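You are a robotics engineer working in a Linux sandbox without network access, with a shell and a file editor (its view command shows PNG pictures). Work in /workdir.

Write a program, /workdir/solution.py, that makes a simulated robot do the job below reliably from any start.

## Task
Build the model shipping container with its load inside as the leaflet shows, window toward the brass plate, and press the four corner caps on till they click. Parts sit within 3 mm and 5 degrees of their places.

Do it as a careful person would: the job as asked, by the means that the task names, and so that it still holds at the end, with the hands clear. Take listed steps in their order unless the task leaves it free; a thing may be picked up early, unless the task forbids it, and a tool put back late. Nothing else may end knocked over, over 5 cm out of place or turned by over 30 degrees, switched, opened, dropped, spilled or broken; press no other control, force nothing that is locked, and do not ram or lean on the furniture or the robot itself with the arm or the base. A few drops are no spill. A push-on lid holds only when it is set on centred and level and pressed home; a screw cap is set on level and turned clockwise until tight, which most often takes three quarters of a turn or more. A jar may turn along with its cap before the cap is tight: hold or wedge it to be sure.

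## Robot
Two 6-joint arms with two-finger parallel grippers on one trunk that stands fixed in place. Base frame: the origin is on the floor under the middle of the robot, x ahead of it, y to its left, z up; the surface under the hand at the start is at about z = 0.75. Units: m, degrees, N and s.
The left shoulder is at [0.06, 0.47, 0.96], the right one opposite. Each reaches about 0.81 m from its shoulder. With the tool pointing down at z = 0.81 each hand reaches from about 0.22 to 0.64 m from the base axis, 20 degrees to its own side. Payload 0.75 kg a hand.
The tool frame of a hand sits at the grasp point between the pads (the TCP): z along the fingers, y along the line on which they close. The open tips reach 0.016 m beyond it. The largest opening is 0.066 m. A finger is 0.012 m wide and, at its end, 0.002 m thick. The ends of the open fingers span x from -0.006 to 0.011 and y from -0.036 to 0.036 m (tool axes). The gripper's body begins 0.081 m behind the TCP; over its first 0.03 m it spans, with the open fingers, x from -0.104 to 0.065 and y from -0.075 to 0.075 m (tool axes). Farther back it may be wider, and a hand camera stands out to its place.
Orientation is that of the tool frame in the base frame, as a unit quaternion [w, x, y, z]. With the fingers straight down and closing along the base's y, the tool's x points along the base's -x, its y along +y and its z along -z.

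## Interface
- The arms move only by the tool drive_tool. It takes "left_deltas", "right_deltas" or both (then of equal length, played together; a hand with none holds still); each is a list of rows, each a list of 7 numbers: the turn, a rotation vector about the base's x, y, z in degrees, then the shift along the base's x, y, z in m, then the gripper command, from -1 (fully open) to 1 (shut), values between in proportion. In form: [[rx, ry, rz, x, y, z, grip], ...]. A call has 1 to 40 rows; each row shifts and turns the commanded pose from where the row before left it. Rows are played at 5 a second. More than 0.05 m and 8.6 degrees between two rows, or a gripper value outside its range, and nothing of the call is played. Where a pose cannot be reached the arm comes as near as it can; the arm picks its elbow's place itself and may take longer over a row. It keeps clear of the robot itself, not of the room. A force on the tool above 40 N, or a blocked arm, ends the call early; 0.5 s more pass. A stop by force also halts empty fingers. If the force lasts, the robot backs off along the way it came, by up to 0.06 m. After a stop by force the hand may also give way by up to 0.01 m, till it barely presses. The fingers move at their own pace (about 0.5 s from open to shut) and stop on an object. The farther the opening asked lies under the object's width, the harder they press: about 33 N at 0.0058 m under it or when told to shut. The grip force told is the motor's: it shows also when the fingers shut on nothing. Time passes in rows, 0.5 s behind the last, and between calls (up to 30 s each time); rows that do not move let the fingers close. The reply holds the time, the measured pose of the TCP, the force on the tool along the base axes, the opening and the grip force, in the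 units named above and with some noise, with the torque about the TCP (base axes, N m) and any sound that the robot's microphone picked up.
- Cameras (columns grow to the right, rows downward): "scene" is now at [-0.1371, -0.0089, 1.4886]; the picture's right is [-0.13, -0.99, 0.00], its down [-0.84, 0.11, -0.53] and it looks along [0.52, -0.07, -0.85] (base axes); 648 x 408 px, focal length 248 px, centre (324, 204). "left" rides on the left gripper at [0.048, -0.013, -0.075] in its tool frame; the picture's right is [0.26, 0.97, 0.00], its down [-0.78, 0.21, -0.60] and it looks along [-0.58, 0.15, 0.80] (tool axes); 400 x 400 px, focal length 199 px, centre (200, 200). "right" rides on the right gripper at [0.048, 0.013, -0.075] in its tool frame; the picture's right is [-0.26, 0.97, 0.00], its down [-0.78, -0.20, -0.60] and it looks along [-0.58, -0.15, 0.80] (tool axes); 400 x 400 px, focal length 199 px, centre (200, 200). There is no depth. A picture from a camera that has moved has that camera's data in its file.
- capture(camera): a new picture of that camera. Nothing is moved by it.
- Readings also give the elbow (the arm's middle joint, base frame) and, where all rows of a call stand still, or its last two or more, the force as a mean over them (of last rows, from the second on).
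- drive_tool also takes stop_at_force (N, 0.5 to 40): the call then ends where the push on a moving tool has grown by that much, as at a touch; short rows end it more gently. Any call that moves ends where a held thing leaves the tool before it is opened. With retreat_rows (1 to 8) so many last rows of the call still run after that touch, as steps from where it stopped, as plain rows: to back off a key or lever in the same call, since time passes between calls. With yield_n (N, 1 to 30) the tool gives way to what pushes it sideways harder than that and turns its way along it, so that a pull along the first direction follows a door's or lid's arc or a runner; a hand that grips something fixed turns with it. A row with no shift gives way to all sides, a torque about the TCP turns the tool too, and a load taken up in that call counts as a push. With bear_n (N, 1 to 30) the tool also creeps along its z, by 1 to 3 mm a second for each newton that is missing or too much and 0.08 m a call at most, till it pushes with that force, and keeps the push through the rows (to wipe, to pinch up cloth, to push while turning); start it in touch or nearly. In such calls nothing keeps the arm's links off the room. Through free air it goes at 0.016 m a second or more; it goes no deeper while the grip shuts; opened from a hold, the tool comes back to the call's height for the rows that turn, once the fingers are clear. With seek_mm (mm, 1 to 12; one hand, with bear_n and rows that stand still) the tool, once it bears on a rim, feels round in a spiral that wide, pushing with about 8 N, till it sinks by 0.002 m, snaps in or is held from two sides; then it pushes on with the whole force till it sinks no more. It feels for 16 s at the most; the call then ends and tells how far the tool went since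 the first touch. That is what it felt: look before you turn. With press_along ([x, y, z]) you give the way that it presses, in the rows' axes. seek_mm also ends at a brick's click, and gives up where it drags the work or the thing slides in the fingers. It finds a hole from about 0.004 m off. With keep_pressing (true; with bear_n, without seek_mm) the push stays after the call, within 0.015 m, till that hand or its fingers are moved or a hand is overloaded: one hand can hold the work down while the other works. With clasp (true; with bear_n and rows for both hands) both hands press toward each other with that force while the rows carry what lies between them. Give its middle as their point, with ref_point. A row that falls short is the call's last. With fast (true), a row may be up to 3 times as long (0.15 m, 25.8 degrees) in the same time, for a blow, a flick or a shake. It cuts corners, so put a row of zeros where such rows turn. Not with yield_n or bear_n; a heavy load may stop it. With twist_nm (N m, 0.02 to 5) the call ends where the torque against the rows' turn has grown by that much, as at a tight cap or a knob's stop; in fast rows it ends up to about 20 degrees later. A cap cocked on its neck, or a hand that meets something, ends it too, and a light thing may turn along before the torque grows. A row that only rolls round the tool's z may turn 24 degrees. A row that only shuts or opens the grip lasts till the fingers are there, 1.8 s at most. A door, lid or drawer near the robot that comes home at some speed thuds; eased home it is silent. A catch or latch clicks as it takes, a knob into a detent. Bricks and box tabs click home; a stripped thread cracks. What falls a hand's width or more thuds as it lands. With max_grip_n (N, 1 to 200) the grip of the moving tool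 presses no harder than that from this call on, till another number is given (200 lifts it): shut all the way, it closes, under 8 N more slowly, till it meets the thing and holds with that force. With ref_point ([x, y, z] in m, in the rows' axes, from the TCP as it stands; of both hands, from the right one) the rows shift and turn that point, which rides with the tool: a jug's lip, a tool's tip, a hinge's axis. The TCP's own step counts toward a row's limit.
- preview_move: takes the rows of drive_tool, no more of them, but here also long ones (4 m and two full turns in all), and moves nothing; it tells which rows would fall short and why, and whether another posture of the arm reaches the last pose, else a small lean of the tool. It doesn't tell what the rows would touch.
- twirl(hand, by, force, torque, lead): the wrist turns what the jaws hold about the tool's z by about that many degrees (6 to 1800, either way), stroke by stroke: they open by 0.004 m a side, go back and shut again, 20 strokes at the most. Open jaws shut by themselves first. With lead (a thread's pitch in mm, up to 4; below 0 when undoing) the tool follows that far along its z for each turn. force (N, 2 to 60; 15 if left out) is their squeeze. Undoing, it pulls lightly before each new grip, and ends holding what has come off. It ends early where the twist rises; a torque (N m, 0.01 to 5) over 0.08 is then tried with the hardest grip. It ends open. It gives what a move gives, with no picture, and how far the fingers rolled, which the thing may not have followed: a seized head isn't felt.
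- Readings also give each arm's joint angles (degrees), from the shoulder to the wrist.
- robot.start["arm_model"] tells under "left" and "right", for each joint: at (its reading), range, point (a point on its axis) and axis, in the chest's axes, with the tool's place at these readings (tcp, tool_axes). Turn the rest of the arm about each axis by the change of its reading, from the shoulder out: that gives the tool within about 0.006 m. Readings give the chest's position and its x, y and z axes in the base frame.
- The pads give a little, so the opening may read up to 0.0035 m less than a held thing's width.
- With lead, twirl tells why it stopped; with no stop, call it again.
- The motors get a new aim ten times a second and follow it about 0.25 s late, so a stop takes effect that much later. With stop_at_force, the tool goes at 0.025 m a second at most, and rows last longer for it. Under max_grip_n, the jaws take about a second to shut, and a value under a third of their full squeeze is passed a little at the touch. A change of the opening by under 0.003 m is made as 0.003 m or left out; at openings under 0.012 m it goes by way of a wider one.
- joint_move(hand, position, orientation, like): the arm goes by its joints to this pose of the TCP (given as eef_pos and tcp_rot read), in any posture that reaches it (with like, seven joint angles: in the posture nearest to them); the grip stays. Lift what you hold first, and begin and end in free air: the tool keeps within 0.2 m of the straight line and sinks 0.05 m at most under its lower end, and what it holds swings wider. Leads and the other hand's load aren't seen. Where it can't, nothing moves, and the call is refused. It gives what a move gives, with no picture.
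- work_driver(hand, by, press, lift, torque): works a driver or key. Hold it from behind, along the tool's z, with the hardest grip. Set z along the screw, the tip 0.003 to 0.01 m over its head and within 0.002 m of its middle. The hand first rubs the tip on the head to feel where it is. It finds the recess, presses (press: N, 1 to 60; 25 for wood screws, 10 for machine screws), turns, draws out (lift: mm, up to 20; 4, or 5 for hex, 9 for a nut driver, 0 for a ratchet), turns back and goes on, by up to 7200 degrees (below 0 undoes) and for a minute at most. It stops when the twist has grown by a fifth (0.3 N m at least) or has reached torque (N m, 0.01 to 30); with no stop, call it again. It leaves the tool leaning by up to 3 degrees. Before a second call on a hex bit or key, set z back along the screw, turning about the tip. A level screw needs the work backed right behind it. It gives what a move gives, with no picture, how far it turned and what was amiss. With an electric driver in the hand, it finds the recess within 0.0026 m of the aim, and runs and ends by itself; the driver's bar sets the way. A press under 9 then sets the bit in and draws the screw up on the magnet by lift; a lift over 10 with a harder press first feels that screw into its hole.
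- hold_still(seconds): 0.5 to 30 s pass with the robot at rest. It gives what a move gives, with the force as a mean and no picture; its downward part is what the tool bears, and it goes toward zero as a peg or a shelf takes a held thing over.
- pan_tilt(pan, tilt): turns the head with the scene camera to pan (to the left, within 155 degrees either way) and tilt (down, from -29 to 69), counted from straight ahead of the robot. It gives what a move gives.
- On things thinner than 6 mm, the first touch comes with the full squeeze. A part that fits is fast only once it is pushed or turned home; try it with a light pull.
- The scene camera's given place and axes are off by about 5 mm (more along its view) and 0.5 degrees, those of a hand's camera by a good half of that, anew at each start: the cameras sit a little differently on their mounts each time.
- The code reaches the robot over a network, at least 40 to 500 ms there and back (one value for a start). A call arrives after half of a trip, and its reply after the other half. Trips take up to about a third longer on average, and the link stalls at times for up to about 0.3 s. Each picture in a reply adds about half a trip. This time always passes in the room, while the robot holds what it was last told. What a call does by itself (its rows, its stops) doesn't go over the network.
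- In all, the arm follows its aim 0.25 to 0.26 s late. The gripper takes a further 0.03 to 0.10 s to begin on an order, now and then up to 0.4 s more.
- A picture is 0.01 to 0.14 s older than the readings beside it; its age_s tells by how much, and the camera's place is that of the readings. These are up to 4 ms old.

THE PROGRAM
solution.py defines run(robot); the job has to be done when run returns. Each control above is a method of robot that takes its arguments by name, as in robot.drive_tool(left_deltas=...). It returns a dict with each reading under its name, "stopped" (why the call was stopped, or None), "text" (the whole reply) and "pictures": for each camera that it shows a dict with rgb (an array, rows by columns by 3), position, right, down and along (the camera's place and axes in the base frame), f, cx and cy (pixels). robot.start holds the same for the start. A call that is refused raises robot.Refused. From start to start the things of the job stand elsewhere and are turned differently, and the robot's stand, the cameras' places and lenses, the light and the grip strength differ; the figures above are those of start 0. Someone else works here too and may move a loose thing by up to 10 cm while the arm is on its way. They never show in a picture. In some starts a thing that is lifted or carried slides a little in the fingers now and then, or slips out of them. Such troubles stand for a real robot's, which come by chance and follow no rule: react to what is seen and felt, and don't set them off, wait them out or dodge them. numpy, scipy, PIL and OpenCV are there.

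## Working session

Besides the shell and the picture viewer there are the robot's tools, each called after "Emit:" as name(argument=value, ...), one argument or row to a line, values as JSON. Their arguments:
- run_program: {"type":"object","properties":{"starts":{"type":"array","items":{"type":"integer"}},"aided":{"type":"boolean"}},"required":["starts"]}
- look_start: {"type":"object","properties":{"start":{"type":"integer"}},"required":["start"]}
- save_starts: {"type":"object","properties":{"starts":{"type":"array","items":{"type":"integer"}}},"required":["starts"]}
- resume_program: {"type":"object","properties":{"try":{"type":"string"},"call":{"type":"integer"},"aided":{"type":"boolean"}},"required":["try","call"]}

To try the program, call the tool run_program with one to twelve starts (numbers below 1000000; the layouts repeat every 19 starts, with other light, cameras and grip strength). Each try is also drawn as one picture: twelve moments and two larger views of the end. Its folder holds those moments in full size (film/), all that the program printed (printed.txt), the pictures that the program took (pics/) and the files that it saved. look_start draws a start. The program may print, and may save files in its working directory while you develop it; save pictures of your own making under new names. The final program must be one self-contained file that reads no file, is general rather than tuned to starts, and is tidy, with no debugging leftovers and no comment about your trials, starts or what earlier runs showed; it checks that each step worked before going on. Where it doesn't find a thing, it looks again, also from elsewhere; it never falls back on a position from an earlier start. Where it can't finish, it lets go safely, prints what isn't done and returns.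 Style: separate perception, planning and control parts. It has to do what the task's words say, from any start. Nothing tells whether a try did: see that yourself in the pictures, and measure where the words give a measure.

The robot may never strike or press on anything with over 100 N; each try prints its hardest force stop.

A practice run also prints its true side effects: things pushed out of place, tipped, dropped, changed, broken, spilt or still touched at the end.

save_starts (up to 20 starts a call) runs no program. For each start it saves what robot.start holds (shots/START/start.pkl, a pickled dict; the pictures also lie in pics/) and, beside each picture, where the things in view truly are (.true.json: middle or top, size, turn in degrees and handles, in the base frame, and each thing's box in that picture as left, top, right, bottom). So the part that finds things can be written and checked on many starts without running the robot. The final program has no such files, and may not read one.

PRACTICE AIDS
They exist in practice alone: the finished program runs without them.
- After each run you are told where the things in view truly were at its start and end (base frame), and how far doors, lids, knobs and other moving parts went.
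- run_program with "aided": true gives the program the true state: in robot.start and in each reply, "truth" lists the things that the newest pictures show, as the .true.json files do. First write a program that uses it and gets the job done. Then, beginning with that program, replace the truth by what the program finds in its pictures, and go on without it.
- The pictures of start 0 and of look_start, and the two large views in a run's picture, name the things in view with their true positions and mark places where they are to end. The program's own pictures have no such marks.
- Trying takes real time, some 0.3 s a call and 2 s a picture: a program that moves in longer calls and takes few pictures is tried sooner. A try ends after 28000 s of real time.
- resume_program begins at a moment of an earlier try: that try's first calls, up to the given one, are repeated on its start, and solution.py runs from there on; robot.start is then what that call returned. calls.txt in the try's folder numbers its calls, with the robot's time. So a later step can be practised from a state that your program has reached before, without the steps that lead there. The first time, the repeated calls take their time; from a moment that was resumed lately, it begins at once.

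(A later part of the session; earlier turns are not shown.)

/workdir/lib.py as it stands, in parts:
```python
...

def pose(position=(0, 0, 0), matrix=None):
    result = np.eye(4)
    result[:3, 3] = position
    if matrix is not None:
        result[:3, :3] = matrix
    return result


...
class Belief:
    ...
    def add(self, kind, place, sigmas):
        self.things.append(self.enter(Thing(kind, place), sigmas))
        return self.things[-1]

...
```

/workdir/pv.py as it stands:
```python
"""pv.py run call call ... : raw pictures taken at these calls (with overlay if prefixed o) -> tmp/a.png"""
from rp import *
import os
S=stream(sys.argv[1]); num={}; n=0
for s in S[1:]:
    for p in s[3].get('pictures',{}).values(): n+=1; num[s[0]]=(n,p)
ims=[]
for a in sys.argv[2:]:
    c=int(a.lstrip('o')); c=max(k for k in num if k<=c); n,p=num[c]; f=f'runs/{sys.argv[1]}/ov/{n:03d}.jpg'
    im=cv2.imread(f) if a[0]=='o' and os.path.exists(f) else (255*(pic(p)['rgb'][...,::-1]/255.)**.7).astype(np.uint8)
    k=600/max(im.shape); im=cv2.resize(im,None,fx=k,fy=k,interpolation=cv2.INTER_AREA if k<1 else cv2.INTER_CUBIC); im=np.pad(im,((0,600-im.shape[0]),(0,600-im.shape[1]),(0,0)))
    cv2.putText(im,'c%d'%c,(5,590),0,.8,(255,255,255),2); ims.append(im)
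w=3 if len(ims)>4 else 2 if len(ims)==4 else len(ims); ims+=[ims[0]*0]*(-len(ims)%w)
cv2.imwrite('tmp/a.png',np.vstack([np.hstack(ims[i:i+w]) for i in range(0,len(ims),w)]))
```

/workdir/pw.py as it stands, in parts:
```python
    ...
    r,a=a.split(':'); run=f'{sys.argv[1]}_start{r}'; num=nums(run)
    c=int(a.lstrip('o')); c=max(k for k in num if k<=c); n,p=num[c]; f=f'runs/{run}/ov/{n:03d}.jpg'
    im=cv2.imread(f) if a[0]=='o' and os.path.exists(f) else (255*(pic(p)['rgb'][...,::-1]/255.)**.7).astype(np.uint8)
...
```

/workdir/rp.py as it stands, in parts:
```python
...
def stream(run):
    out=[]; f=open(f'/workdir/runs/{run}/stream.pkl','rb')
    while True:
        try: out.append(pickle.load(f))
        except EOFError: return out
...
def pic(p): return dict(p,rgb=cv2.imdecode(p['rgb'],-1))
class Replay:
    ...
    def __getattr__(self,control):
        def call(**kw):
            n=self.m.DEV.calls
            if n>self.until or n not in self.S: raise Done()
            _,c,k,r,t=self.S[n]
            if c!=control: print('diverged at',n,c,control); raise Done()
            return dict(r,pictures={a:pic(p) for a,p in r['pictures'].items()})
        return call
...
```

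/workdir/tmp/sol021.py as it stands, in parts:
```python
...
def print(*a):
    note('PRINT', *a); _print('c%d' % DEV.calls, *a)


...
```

```bash
cd /workdir && awk '{c=substr($1,2)+0} c>=195 && c<=245' runs/021_start63/log.txt | grep -vE "settled|SNAP" | sed 's/  */ /g' | cut -c1-150; awk '{c=substr($1,2)+0} c>=540 && c<=553 || c>=576 && c<=586' runs/021_start63/log.txt | sed 's/  */ /g' | cut -c1-170; python3 pv.py 021_start63 o225 o549 o581 612 o615 o634
```

```text
c197 p64 t476 saw l board:0.41/91 short:0.22/35 cap:0.05/33 plint:0.87/374 palle:0.96/86 palle:0.96/89 palle:0.92/58 9
c201 p64 t485 shut 43.500
c206 p66 t498 saw l plint:0.89/746 board:0.29/6 palle:0.99/79 palle:0.97/106 palle:0.98/69 7
c206 p66 t498 saw r roof:0.40/150 cap:0.20/15 post:0.41/88 board:0.41/118 plint:0.88/592 short:0.58/64 palle:0.93/73 palle:0.96/85 palle:0.88/8 9
c206 p66 t498 saw l bin*:0.90/255 1
c206 p66 t498 saw r bin*:0.61/101 1
c206 p66 t498 saw l bin*:0.93/254 1
c206 p66 t498 saw r bin*:0.63/102 1
c206 p66 t498 reconsider bin 2 [1.64 0.81] [1.56 0.84] [-0.18 0.37 -0.12 -0.02 -0.97 0.13]
c206 p66 t498 lined up bin 2 [ 0.21 0.15 -0.12 -0.4 1.64 -1.28] 2.289
c210 p68 t503 saw l plint:0.91/586 board:0.29/6 palle:0.93/84 palle:0.93/86 palle:0.97/78 7
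c210 p68 t503 saw r board:0.41/97 roof:0.41/149 cap:0.27/15 post:0.41/88 plint:0.88/579 short:0.59/64 palle:0.83/55 palle:0.96/85 palle:0.91/8 9
c210 p68 t503 saw l bin*:0.90/255 1
c210 p68 t503 saw r bin*:0.64/93 1
c210 p68 t503 saw l bin*:0.90/255 1
c210 p68 t503 saw r bin*:0.83/93 1
c210 p68 t503 reconsider bin 2 [1.68 0.82] [1.63 0.87] [ 0.69 0.22 -0.15 -0.17 0.85 0.45]
c211 p68 t506 dip bin [ 0.31 0.09 0.07 -0.2 0.53 -2.49]
c212 p68 t508 lower bin 0 [-0.013 -0.021 0.064 -0.474 -0.344 0.307]
c215 p69 t512 saw l board:0.13/14 plint:0.91/973 bin:0.96/137 palle:0.84/65 palle:0.95/137 palle:0.99/83 8
c216 p70 t512 saw r roof:0.34/149 cap:0.27/15 post:0.34/88 board:0.43/121 plint:0.92/633 short:0.60/64 bin:0.82/95 palle:0.69/34 palle:0.96/85 palle:1
c216 p70 t512 seat bin [-0.058 -0.117 -0.055 -0.359 0.206 -0.145] -0.078
c216 p70 t512 === FILL marble block [0. 0. 0.029] plinth [ 0.347 -0.067 -0.375]
c216 p70 t512 plan direct 0.011
c216 p70 t512 move marble block right [ 0.382 -0.533 0.784] 0.048 True
c221 p71 t530 saw r 6
c224 p71 t536 shut 35.500
c226 p71 t542 REPLY drive_tool stopped in row 14 (right hand): the held thing left the tool; the commanded pose is now the measured one stopped in row
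c227 p71 t543 PRINT Trouble: the right arm was stopped (stopped in row 14 (right hand): the held thing left the tool; the commanded pose is now the me
c231 p72 t551 saw r plint:0.87/624 bin:0.95/99 palle:0.82/47 palle:0.90/78 palle:0.94/59 5
c233 p73 t555 saw r bin:0.28/91 post:0.36/122 door:0.55/86 10
c235 p74 t559 saw r bin:0.19/111 door:0.39/135 plint:0.84/310 board:0.50/33 palle:1.00/43 palle:0.90/37 12
c237 p75 t562 saw r bin:0.29/79 door:0.31/126 cap:0.21/18 plint:0.83/306 9
c237 p75 t562 saw r marbl:0.96/72 1
c237 p75 t562 saw r marbl:0.94/48 1
c237 p75 t562 saw r marbl:0.69/72 1
c237 p75 t562 saw r marbl:0.71/48 1
c237 p75 t562 saw r marbl:0.45/30 1
c237 p75 t562 saw r marbl:0.34/47 1
c237 p75 t562 saw r marbl:0.35/30 1
c237 p75 t562 saw r marbl:0.27/38 1
c237 p75 t562 saw r marbl:0.29/32 1
c237 p75 t562 saw r marbl:0.73/45 1
c237 p75 t562 saw r marbl:0.96/72 1
c237 p75 t562 saw r marbl:0.94/48 1
c237 p75 t562 found marble block 0.913 0.939 [ 0.426 -0.431 0.784] 0.054
c239 p76 t568 saw r bin:0.13/99 post:0.53/152 door:0.52/70 8
c241 p77 t574 saw r bin:0.04/78 door:0.31/119 drum:0.53/20 9
c243 p78 t582 saw r bin:0.18/126 door:0.33/129 post:0.46/103 9
c243 p78 t582 saw r marbl:0.83/58 1
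c243 p78 t582 saw r marbl:0.93/64 1
c243 p78 t582 saw r marbl:0.99/42 1
c243 p78 t582 saw r marbl:0.84/63 1
c243 p78 t582 saw r marbl:0.43/66 1
c243 p78 t582 saw r marbl:0.34/58 1
c243 p78 t582 saw r marbl:0.54/111 1
c243 p78 t582 saw r marbl:0.25/59 1
c243 p78 t582 saw r marbl:0.50/54 1
c243 p78 t582 saw r marbl:0.62/63 1
c243 p78 t582 saw r marbl:0.81/58 1
c243 p78 t582 saw r marbl:0.96/64 1
c243 p78 t582 saw r marbl:0.83/58 1
c243 p78 t582 saw r marbl:0.93/64 1
c243 p78 t582 found marble block 0.943 0.912 [ 0.426 -0.431 0.784] 0.010
c243 p78 t582 plan direct 0.333
c243 p78 t582 move marble block right [ 0.426 -0.431 0.784] 0.010 True
c542 p160 t1234 saw r board:0.16/86 cap:0.08/6 plint:0.92/400 bin:0.90/46 palle:0.85/44 palle:0.72/114 palle:0.74/13 marbl:0.90/95 bin:0.95/113 long :0.99/87 11
c542 p160 t1234 seat long wall [ 0.09 -0.06 0.03 -0. -0.19 -1.15] -1.023
c542 p160 t1234 SNAP 542 cpu 91.321
c542 p160 t1234 === FILL window [ 0. -0.043 0.023] plinth [ 0.348 -0.067 -0.374]
c542 p160 t1234 plan direct 0.376
c542 p160 t1234 move window right [ 0.502 -0.451 0.796] 0.099 True
c545 p161 t1242 saw r plint:0.78/102 drum:0.80/15 post:0.88/102 post:0.87/56 door:0.48/185 palle:0.69/14 palle:1.00/17 marbl:1.00/11 10
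c547 p161 t1246 settled 1 [ 0.33 0.2 0.14 0.25 -0.98 -0.05]
c549 p161 t1251 settled 1 [ 0.08 0.18 -0.02 -0.3 -0.95 -0.02]
c550 p161 t1253 shut 3.400
c578 p172 t1310 saw r plint:0.86/151 board:0.56/31 long :0.89/47 windo:0.90/114 post:0.94/125 post:0.84/105 8
c580 p172 t1315 settled 1 [ 0.153 -0.019 -0.288 0.051 0.441 -0.422]
c583 p172 t1321 settled 2 [ 0.091 0.105 0.091 -0.244 -0.152 0.433]
c584 p172 t1322 shut 0.000
c586 p172 t1327 PRINT Trouble: the fingers missed the door.
```

View /workdir/tmp/a.png

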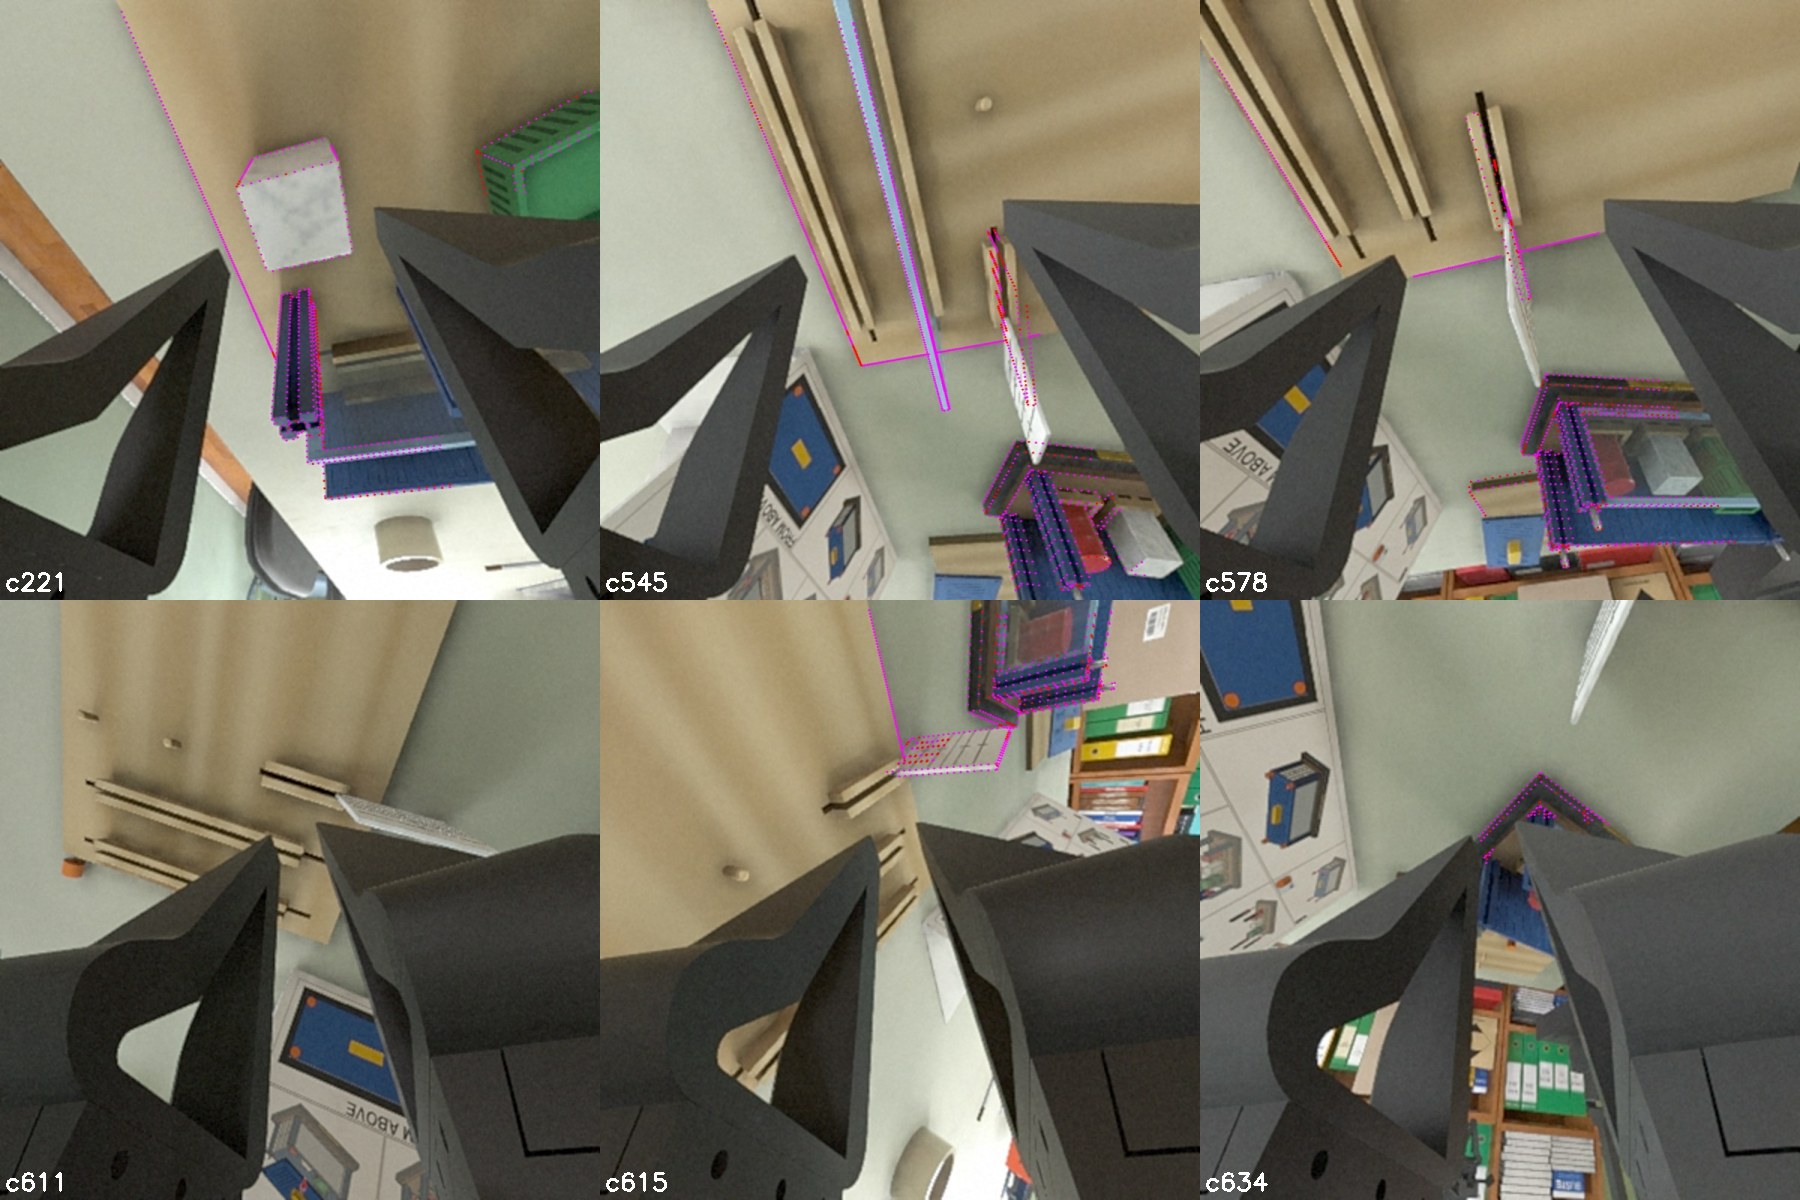

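```bash
cd /workdir && python3 - <<'EOF'
import sys; sys.path.insert(0,'/workdir')
from rp import *
for run in '021_start54','021_start56':
    S=stream(run); D=set()
    for c,ctl,kw,r,t in S:
        for x in t or []:
            if 'cap' in x['name'] and x['centre'][2]<.8 or 'right model board' in x['name']:
                k=(x['name'],tuple(x['centre']),tuple(x['size']),x['yaw'])
                if k not in D: print(run,c,k,{a:b for a,b in x.items() if a not in('name','centre','size','yaw','box','boxes')}); D.add(k)
EOF
python3 - <<'EOF'
import sys; sys.path.insert(0,'/workdir')
from rp import *
ims=[]
for run,P,cs in (('021_start54',(.319,-.325,.757),range(805,875)),('021_start56',(.273,-.376,.757),range(726,737))):
    S=stream(run); n=0; row=[]
    for c,ctl,kw,r,t in S[1:]:
        for p in r.get('pictures',{}).values():
            n+=1
            if c in cs and p['f']<230:
                v=np.array(P)-p['position']; z=v@p['along']; x=p['cx']+p['f']*(v@p['right'])/z; y=p['cy']+p['f']*(v@p['down'])/z
                if z>0 and z<.2 and 30<x<370 and 30<y<370:
                    im=cv2.imread(f'runs/{run}/ov/{n:03d}.jpg'); raw=(255*(pic(p)['rgb'][...,::-1]/255.)**.7).astype(np.uint8)
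                    a=cv2.resize(cv2.getRectSubPix(raw,(80,80),(x,y)),(240,240),interpolation=cv2.INTER_CUBIC)
                    b=cv2.resize(cv2.getRectSubPix(im,(160,160),(2*x,2*y)),(240,240)) if im is not None else a*0
                    cv2.putText(a,'c%d'%c,(5,20),0,.6,(255,255,255),2); row.append(np.vstack([a,b]))
    ims+=row[:10] if '54' in run else row
ims+=[ims[0]*0]*(-len(ims)%7)
cv2.imwrite('tmp/a.png',np.vstack([np.hstack(ims[i:i+7]) for i in range(0,len(ims),7)]))
EOF
```

```text
021_start54 829 ('corner cap', (0.319, -0.324, 0.757), (0.017, 0.017, 0.014), -111.0) {'tilt': 0, 'foot_top_z': [0.75, 0.764]}
021_start54 829 ('corner cap', (0.332, -0.449, 0.757), (0.017, 0.017, 0.014), -22.0) {'tilt': 180, 'foot_top_z': [0.75, 0.764]}
021_start54 829 ('right model board', (0.483, -0.291, 0.763), (0.26, 0.3, 0.027), -92.0) {'tilt': 0, 'foot_top_z': [0.75, 0.777]}
021_start54 879 ('corner cap', (0.333, -0.449, 0.782), (0.017, 0.017, 0.014), -22.0) {'tilt': 179, 'foot_top_z': [0.775, 0.789]}
021_start54 880 ('corner cap', (0.41, -0.273, 0.795), (0.017, 0.017, 0.014), -150.0) {'tilt': 90, 'foot_top_z': [0.784, 0.806]}
021_start54 884 ('corner cap', (0.411, -0.273, 0.77), (0.017, 0.017, 0.014), -150.0) {'tilt': 90, 'foot_top_z': [0.759, 0.781]}
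021_start54 885 ('corner cap', (0.411, -0.272, 0.77), (0.017, 0.017, 0.014), -157.0) {'tilt': 87, 'foot_top_z': [0.759, 0.782]}
```

View /workdir/tmp/a.png

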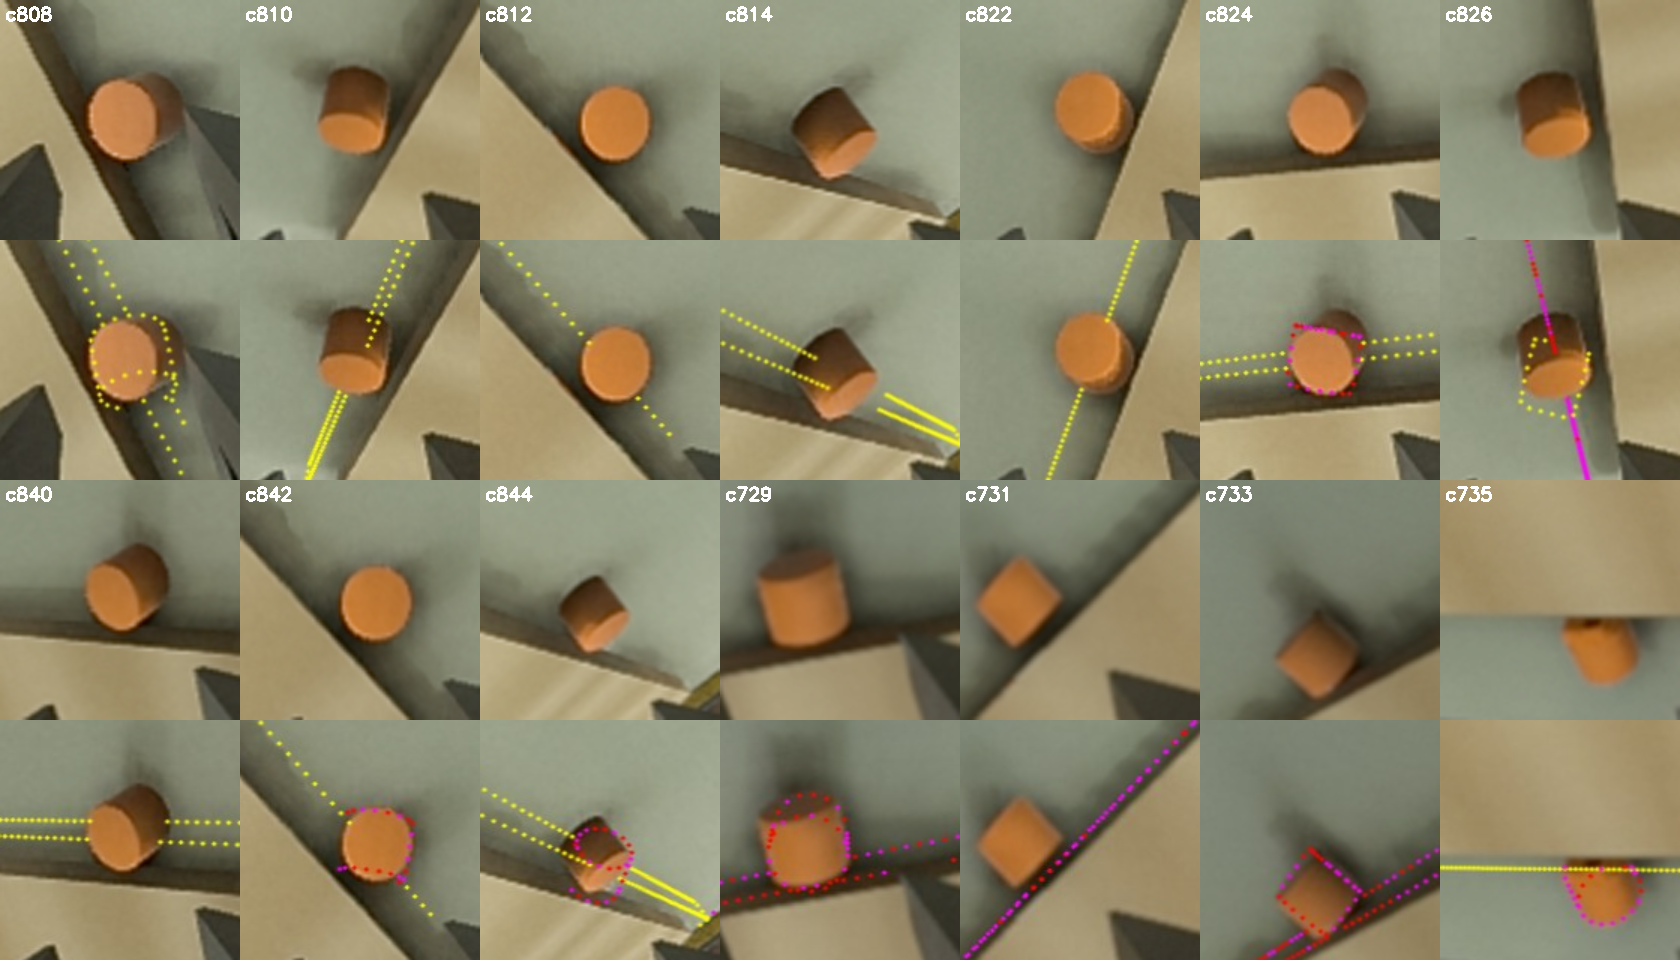

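```bash
cd /workdir && wc -l src/*.py && ls runs | tail -15
```

```text
   125 src/00_head.py
   167 src/10_shape.py
    81 src/20_kit.py
    95 src/30_arm.py
   241 src/40_belief.py
   227 src/50_picture.py
   112 src/55_search.py
   157 src/60_sight.py
   230 src/65_find.py
   172 src/70_space.py
   223 src/75_grasp.py
   210 src/78_slide.py
   224 src/80_move.py
   335 src/85_scout.py
   366 src/90_fit.py
   158 src/95_job.py
  3123 total
021_start60
021_start61
021_start62
021_start63
s0_1
s13_2
s14_1
s15_1
s17_0
s18_1
s3_1
s5_1
s7_1
s8_1
s9_2
```

```bash
cd /workdir && cat src/00_head.py src/10_shape.py src/20_kit.py
```

```text
"""Builds the model shipping container of the leaflet with two arms.

The file has five parts: geometry (poses, the kit, the arms), perception (pictures, a filter that
calibrates the arms and follows every part, the search for parts), planning (free space, grasps,
paths, where to slide the plinth), control (moves, grips, insertions) and the job itself.
Lengths are in metres and angles in radians unless a name says otherwise.
"""
import contextlib
import functools
import itertools

import cv2
import numpy as np
from scipy.linalg import block_diag
from scipy.optimize import linear_sum_assignment
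from scipy.spatial import ConvexHull, cKDTree
from scipy.spatial.transform import Rotation

MM = 1e-3
DEG = np.pi / 180
X, Y, Z = np.eye(3)


class Trouble(Exception):
    """A step did not work out."""


class Moved(Trouble):
    """The model is not where it was."""


def note(*items):
    pass


# ======================================================================================
# Geometry: poses
# ======================================================================================

def norm(v, axis=None):
    return np.linalg.norm(v, axis=axis)


def unit(v):
    return np.asarray(v, float) / max(norm(v), 1e-12)


def rot(vector):
    return cv2.Rodrigues(np.asarray(vector, float))[0]


def rot_vector(matrix):
    return Rotation.from_matrix(matrix[:3, :3]).as_rotvec()


def pose(position=(0, 0, 0), matrix=None):
    result = np.eye(4)
    result[:3, 3] = position
    if matrix is not None:
        result[:3, :3] = matrix
    return result


def turn(vector):
    return pose(matrix=rot(vector))


def flat_pose(x, y, z, yaw):
    return pose((x, y, z), rot(Z * yaw))


def shifted(frame, shift):
    """The frame moved by a shift given in the base frame."""
    return pose(frame[:3, 3] + shift, frame[:3, :3])


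def inverse(frame):
    return pose(-frame[:3, :3].T @ frame[:3, 3], frame[:3, :3].T)


def apply(frame, points):
    return points @ frame[:3, :3].T + frame[:3, 3]


def yaw_of(frame):
    return np.arctan2(frame[1, 0], frame[0, 0])


def tilt_of(frame):
    return np.arccos(np.clip(frame[2, 2], -1, 1))


def nudge(frame, twist):
    """The frame after a small turn and shift along its own axes."""
    return frame @ pose(twist[3:], rot(twist[:3]))


def twist_between(first, second):
    step = inverse(first) @ second
    return np.r_[rot_vector(step), step[:3, 3]]


def blend(first, second, share):
    return nudge(first, twist_between(first, second) * share)


def adjoint(frame):
    """Maps a twist along the frame's own axes to one in the base frame."""
    x, y, z = frame[:3, 3]
    result = np.zeros((6, 6))
    result[:3, :3] = result[3:, 3:] = frame[:3, :3]
    result[3:, :3] = np.array([[0, -z, y], [z, 0, -x], [-y, x, 0]]) @ frame[:3, :3]
    return result


def turn_onto(source, target):
    """The shortest rotation that takes one direction to another."""
    axis = np.cross(source, target)
    return rot(unit(axis) * np.arctan2(norm(axis), np.dot(source, target)))


def levelled(frame):
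    """The rotation nearest to the frame's in which one of its axes stands upright."""
    upward = frame[:3, np.abs(frame[2, :3]).argmax()]
    return (turn_onto(upward * np.sign(upward[2]), Z) @ frame[:3, :3]).round(9)


# ======================================================================================
# Geometry: shapes
# ======================================================================================

def block(half_x, half_y, low, high, x=0, y=0):
    """A box in millimetres."""
    return x - half_x, x + half_x, y - half_y, y + half_y, low, high, 1


def hollow(*measures):
    """A box that is cut out of what came before."""
    return block(*measures)[:6] + (0,)


class Shape:
    """A solid of boxes and upright cylinders, with points along the edges that a camera sees.

    Each row of `marks` holds a point, its edge's direction and the normals of the two faces there.
    Holes (x, y, radius, z) and upright stripes (x, y, low, high) only add edges.
    """

    STEP = 1.5 * MM
    PIECE = 40 * MM

    def __init__(self, blocks=(), cylinders=(), holes=(), stripes=()):
        self.cylinders = np.array(cylinders, float).reshape(-1, 5) * MM
        self.boxes, chains = np.zeros((0, 2, 3)), []
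        if len(blocks):
            grid, cells = self._cells(np.array(blocks, float))
            self.boxes = self._boxes(grid, cells) * MM
            chains = [self._line(*crease) for crease in self._creases(grid, cells)]
        for x, y, radius, low, high in self.cylinders:
            chains += [self._ring(x, y, radius, low, -Z), self._ring(x, y, radius, high, Z)]
        for x, y, radius, z in np.array(holes, float).reshape(-1, 4) * MM:
            chains.append(self._ring(x, y, radius, z, Z if z > 0 else -Z))
        for x, y, low, high in np.array(stripes, float).reshape(-1, 4) * MM:
            chains.append(self._line(np.array([x, y, low]), np.array([x, y, high]), *[Y * np.sign(y)] * 2))
        self.marks = np.vstack(chains)
        self.order = np.concatenate([np.arange(len(chain)) - len(chain) // 2 for chain in chains])
        pieces, first = [], 0
        for chain in chains:
            count = 4 if np.ptp(chain[:, 1], axis=0).any() else int(np.ceil(len(chain) * self.STEP / self.PIECE))
            pieces.append(first + np.arange(len(chain)) * count // len(chain))
            first += count
        self.pieces = np.concatenate(pieces)
        self.low, self.high = self.marks[:, 0].min(0), self.marks[:, 0].max(0)
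        self.middle, self.radius = (self.low + self.high) / 2, norm(self.high - self.low) / 2
        self.corners = np.array(list(itertools.product(*zip(self.low, self.high))))

    @staticmethod
    def _cells(blocks):
        grid = [np.unique(blocks[:, 2 * a:2 * a + 2].round(5)) for a in range(3)]
        cells = np.zeros([len(g) + 1 for g in grid], int)
        for row in blocks:
            spans = [np.searchsorted(grid[a], row[2 * a:2 * a + 2].round(5)) + 1 for a in range(3)]
            cells[tuple(slice(*span) for span in spans)] = row[6]
        return grid, cells

    @staticmethod
    def _boxes(grid, cells):
        left, boxes = cells > 0, []
        for low in np.argwhere(left):
            if left[tuple(low)]:
                high = low + 1
                for axis in (2, 1, 0):
                    step = np.eye(3, dtype=int)[axis]
                    while left[tuple(map(slice, low, high + step))].all():
                        high = high + step
                left[tuple(map(slice, low, high))] = False
                boxes.append([[grid[a][end[a] - 1] for a in range(3)] for end in (low, high)])
        return np.array(boxes)

    @staticmethod
    def _creases(grid, cells):
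        """The ends of each outer edge, and the normals of its two faces."""
        for a, b, c in ((0, 1, 2), (1, 2, 0), (2, 0, 1)):
            view = cells.transpose(b, c, a)
            outward = [(np.eye(3)[b] * u, np.eye(3)[c] * v) for u in (1, -1) for v in (1, -1)]
            for i, j in np.ndindex(len(grid[b]), len(grid[c])):
                around = view[i:i + 2, j:j + 2].reshape(4, -1)
                steps = np.diff((around.sum(0) == 1).astype(int))
                for start, end in zip(np.flatnonzero(steps > 0), np.flatnonzero(steps < 0)):
                    ends = np.zeros((2, 3))
                    ends[:, a], ends[:, b], ends[:, c] = grid[a][[start, end]], grid[b][i], grid[c][j]
                    yield (*(ends * MM), *outward[around[:, start + 1].argmax()])

    def _line(self, start, end, first, second):
        count = max(1, int(norm(end - start) / self.STEP))
        marks = np.tile([start, unit(end - start), first, second], (count, 1, 1))
        marks[:, 0] += (np.arange(count)[:, None] + 0.5) / count * (end - start)
        return marks

    def _ring(self, x, y, radius, z, face):
        angles = np.linspace(0, 2 * np.pi, max(12, int(2 * np.pi * radius / self.STEP)), endpoint=False)
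        out = np.c_[np.cos(angles), np.sin(angles), 0 * angles]
        return np.stack([(x, y, z) + radius * out, np.cross(Z, out), out, 0 * out + face], 1)

    def _flank(self, cylinder, angle, spread=0.0):
        x, y, radius, low, high = cylinder
        foot = (x, y, 0) + radius * rot(Z * angle)[:, 0]
        return self._line(foot + Z * low, foot + Z * high, *[rot(Z * (angle + d))[:, 0] for d in (-spread, spread)])

    def edges(self, eye, stride):
        """Every so many marks and their piece numbers, with the cylinders' outlines as the eye sees them."""
        keep = self.order % stride == 0
        marks, pieces = [self.marks[keep]], [self.pieces[keep]]
        for cylinder in self.cylinders:
            dx, dy = eye[:2] - cylinder[:2]
            if np.hypot(dx, dy) > 1.2 * cylinder[2]:
                for sign in (-1, 1):
                    angle = np.arctan2(dy, dx) + sign * np.arccos(cylinder[2] / np.hypot(dx, dy))
                    marks.append(self._flank(cylinder, angle)[stride // 2::stride])
                    pieces.append(np.full(len(marks[-1]), self.pieces[-1] + len(marks)))
        return np.vstack(marks), np.concatenate(pieces)

    def sketch(self, count):
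        """About so many marks for any view, and which of them show only as part of the outline."""
        flanks = [self._flank(cylinder, angle, 18 * DEG)
                  for cylinder in self.cylinders for angle in np.arange(10) * 36 * DEG]
        marks = np.vstack([self.marks] + flanks)
        chosen = np.unique((np.arange(count) + 0.5) * len(marks) // count).astype(int)
        return marks[chosen], chosen >= len(self.marks)

    def filling(self, count, depth):
        """So many points spread through the solid, at least that deep in it."""
        spread = (np.arange(1, 200 * count)[:, None] * [0.8191725, 0.6710436, 0.5497005]) % 1
        points = self.low + spread * (self.high - self.low)
        return points[self.distance(points) < -depth][:count]

    def hides(self, eye, points, margin=0.0):
        """Whether the solid, grown by the margin, lies between the eye and each point."""
        rays = points - eye
        rays[np.abs(rays) < 1e-12] = 1e-12
        least = 0.05 * MM / norm(rays, 1)[:, None]
        hidden = np.zeros(len(points), bool)
        if len(self.boxes):
            enter, leave = 0.0, 1.0
            for a in range(3):
                first = (self.boxes[:, 0, a] - margin - eye[a]) / rays[:, a:a + 1]
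                second = (self.boxes[:, 1, a] + margin - eye[a]) / rays[:, a:a + 1]
                enter = np.maximum(enter, np.minimum(first, second))
                leave = np.minimum(leave, np.maximum(first, second))
            hidden |= (leave - enter > least).any(1)
        for x, y, radius, low, high in self.cylinders:
            start = eye[:2] - (x, y)
            a, b = (rays[:, :2] ** 2).sum(1), rays[:, :2] @ start
            root = np.sqrt(np.maximum(b * b - a * (start @ start - (radius + margin - 0.02 * MM) ** 2), 0))
            first, second = (low - margin - eye[2]) / rays[:, 2], (high + margin - eye[2]) / rays[:, 2]
            enter = np.maximum(np.maximum((-b - root) / a, np.minimum(first, second)), 0)
            leave = np.minimum(np.minimum((-b + root) / a, np.maximum(first, second)), 1)
            hidden |= leave - enter > least[:, 0]
        return hidden

    def distance(self, points):
        """How far each point is from the solid; below zero inside."""
        result = np.full(len(points), np.inf)
        if len(self.boxes):
            out = np.maximum(self.boxes[:, 0] - points[:, None], points[:, None] - self.boxes[:, 1])
            result = (norm(np.maximum(out, 0), 2) + np.minimum(out.max(2), 0)).min(1)
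        for x, y, radius, low, high in self.cylinders:
            side = np.hypot(points[:, 0] - x, points[:, 1] - y) - radius
            end = np.maximum(low - points[:, 2], points[:, 2] - high)
            inside = np.minimum(np.maximum(side, end), 0)
            result = np.minimum(result, np.hypot(np.maximum(side, 0), np.maximum(end, 0)) + inside)
        return result


# ======================================================================================
# Geometry: the kit. Each origin is the middle of the thing's underside.
# ======================================================================================

TABLE = 0.75
RACK_FLOOR = TABLE + 4 * MM
RODS = [(x, y) for x in (-113, 113) for y in (-43, 43)]
ROD_TOP = 122 * MM


class Kind:
    """One sort of thing: how many there are, their colour and shape, and how they are gripped.

    folds: in how many turns about its axis it looks alike (0 if it is round).
    cue: a colour and a height on the axis where that shows.
    tipped: by how many degrees it may lie tipped over. reversible: whether both ends are alike.
    grip: the height on the axis where the pads take it, and its width there, in millimetres.
    solid: a simpler shape to keep clear of. squeeze: the most force that the fingers may use, in newtons.
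    """

    def __init__(self, name, count, colour, folds, shape, grip=(0, 0), cue=None, tipped=(), reversible=False,
                 solid=None, squeeze=200):
        self.name, self.count, self.colour, self.folds, self.shape = name, count, colour, folds, shape
        self.height, self.solid, self.reversible, self.squeeze = shape.high[2], solid or shape, reversible, squeeze
        self.grip_height, self.width = np.array(grip) * MM
        self.cue = cue or (colour, self.height / 2)
        self.sketches = {count: shape.sketch(count) for count in (60, 200)}
        self.filling, self.bulk = shape.filling(24, 1 * MM), self.solid.filling(24, 1 * MM)
        self.stances = [self.resting(rot(Y * angle * DEG)) for angle in (0, *tipped)]
        ends = [np.eye(4), pose(Z * self.height, rot(Y * np.pi))][:1 + reversible]
        self.turns = np.array([end @ turn(Z * 2 * np.pi * share / (folds or 24))
                               for end in ends for share in range(folds or 24)])

    def resting(self, matrix):
        """The pose with that rotation in which the thing rests on the origin, its middle above it."""
        middle, lowest = matrix @ self.shape.middle, (self.shape.marks[:, 0] @ matrix[2]).min()
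        return pose((-middle[0], -middle[1], -lowest if matrix[2, 2] < 1 else 0), matrix)


def panel(name, colour, half_length, glazed=False, bars=()):
    plate = block(half_length, 1.9, 0, 84)
    shape = Shape([plate] + [hollow(half_length - 9, 1.9, 4.5, 79.5)] * glazed,
                  stripes=[(x + side, y, 8, 38) for x in bars for side in (-0.9, 0.9) for y in (-1.9, 1.9)])
    kind = Kind(name, 1, colour, 2, shape, grip=(72, 3.8), cue=(colour, 82 * MM if glazed else 50 * MM),
                solid=Shape([plate]), squeeze=22 if glazed else 200)
    kind.rack = Shape([block(0.8 * half_length, 2.7, 8, 20, 0, y) for y in (-5.3, 5.3)])
    return kind


PLINTH = Kind("plinth", 1, "plinth", 2, Shape(
    [block(134.6, 65.5, 0.5, 12.7), block(121.9, 51.9, 12.7, 22.7)]
    + [hollow(25.8, 25.8, 17.7, 22.7, x, 0) for x in (-64, 0, 64)]
    + [block(2.85, 2.85, 22.7, 107.4, x, y) for x, y in RODS],
    [(x, y, 2.8, 107.4, 121.5) for x, y in RODS]), cue=("plinth", 18 * MM))
ROD = Kind("rod", 4, "plinth", 4, Shape([block(2.85, 2.85, 22.7, 107.4)]), grip=(44, 5.7))
BOARD = Kind("board", 2, "wood", 2, Shape([block(150, 130, 0, 12)]))
PALLET = Kind("pallet", 3, "wood", 4, Shape([block(24.9, 24.9, 0, 16), hollow(18.85, 18.85, 11, 16)]),
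              grip=(13.5, 49.8), tipped=(90, 180))
BIN = Kind("bin", 2, "green", 4, Shape(
    [block(18, 18, 0, 4.5), block(21.8, 21.8, 4.5, 33), hollow(18.85, 18.85, 29, 33)]),
    grip=(23, 43.6), tipped=(90, 180), squeeze=14)
MARBLE = Kind("marble block", 1, "white", 4, Shape([block(17.8, 17.8, 0, 46)]), grip=(33, 35.6), tipped=(90,),
              reversible=True)
DRUM = Kind("drum", 1, "red", 0, Shape(cylinders=[(0, 0, 17.6, 0, 48)]), grip=(33, 35.2), tipped=(90,),
            reversible=True)
POST = Kind("post", 4, "blue", 4, Shape(
    [block(8.85, 8.85, 0, 85), hollow(3.4, 3.4, 0, 85)]
    + [hollow(2.6, 2.25, 0, 85, 0, y) for y in (-6.75, 6.75)]
    + [hollow(2.25, 2.6, 0, 85, x, 0) for x in (-6.75, 6.75)]),
    grip=(70, 17.7), tipped=(90,), reversible=True, solid=Shape([block(8.85, 8.85, 0, 85)]))
POST.rack = Shape([block(3, 3, 0, 16)])
SHORT_WALL, LONG_WALL = panel("short wall", "blue", 37.4), panel("long wall", "blue", 107.4)
DOOR, WINDOW = panel("door", "ivory", 37.4, bars=(-22, -9, 9, 22)), panel("window", "sky", 107.4, glazed=True)
ROOF = Kind("roof", 1, "blue", 2, Shape(
    [block(122, 52, 0, 4), block(30, 10, 4, 22)], holes=[(x, y, 3.4, 4) for x, y in RODS]),
    grip=(14, 20), cue=("yellow", 14 * MM))
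CAP = Kind("cap", 4, "orange", 0, Shape(cylinders=[(0, 0, 8.35, 0, 13.5)]), grip=(8.7, 16.7), tipped=(90,))
WALLS = (SHORT_WALL, LONG_WALL, DOOR, WINDOW)
PARTS = (ROOF, LONG_WALL, WINDOW, SHORT_WALL, BIN, DRUM, POST, DOOR, MARBLE, CAP, PALLET)
```

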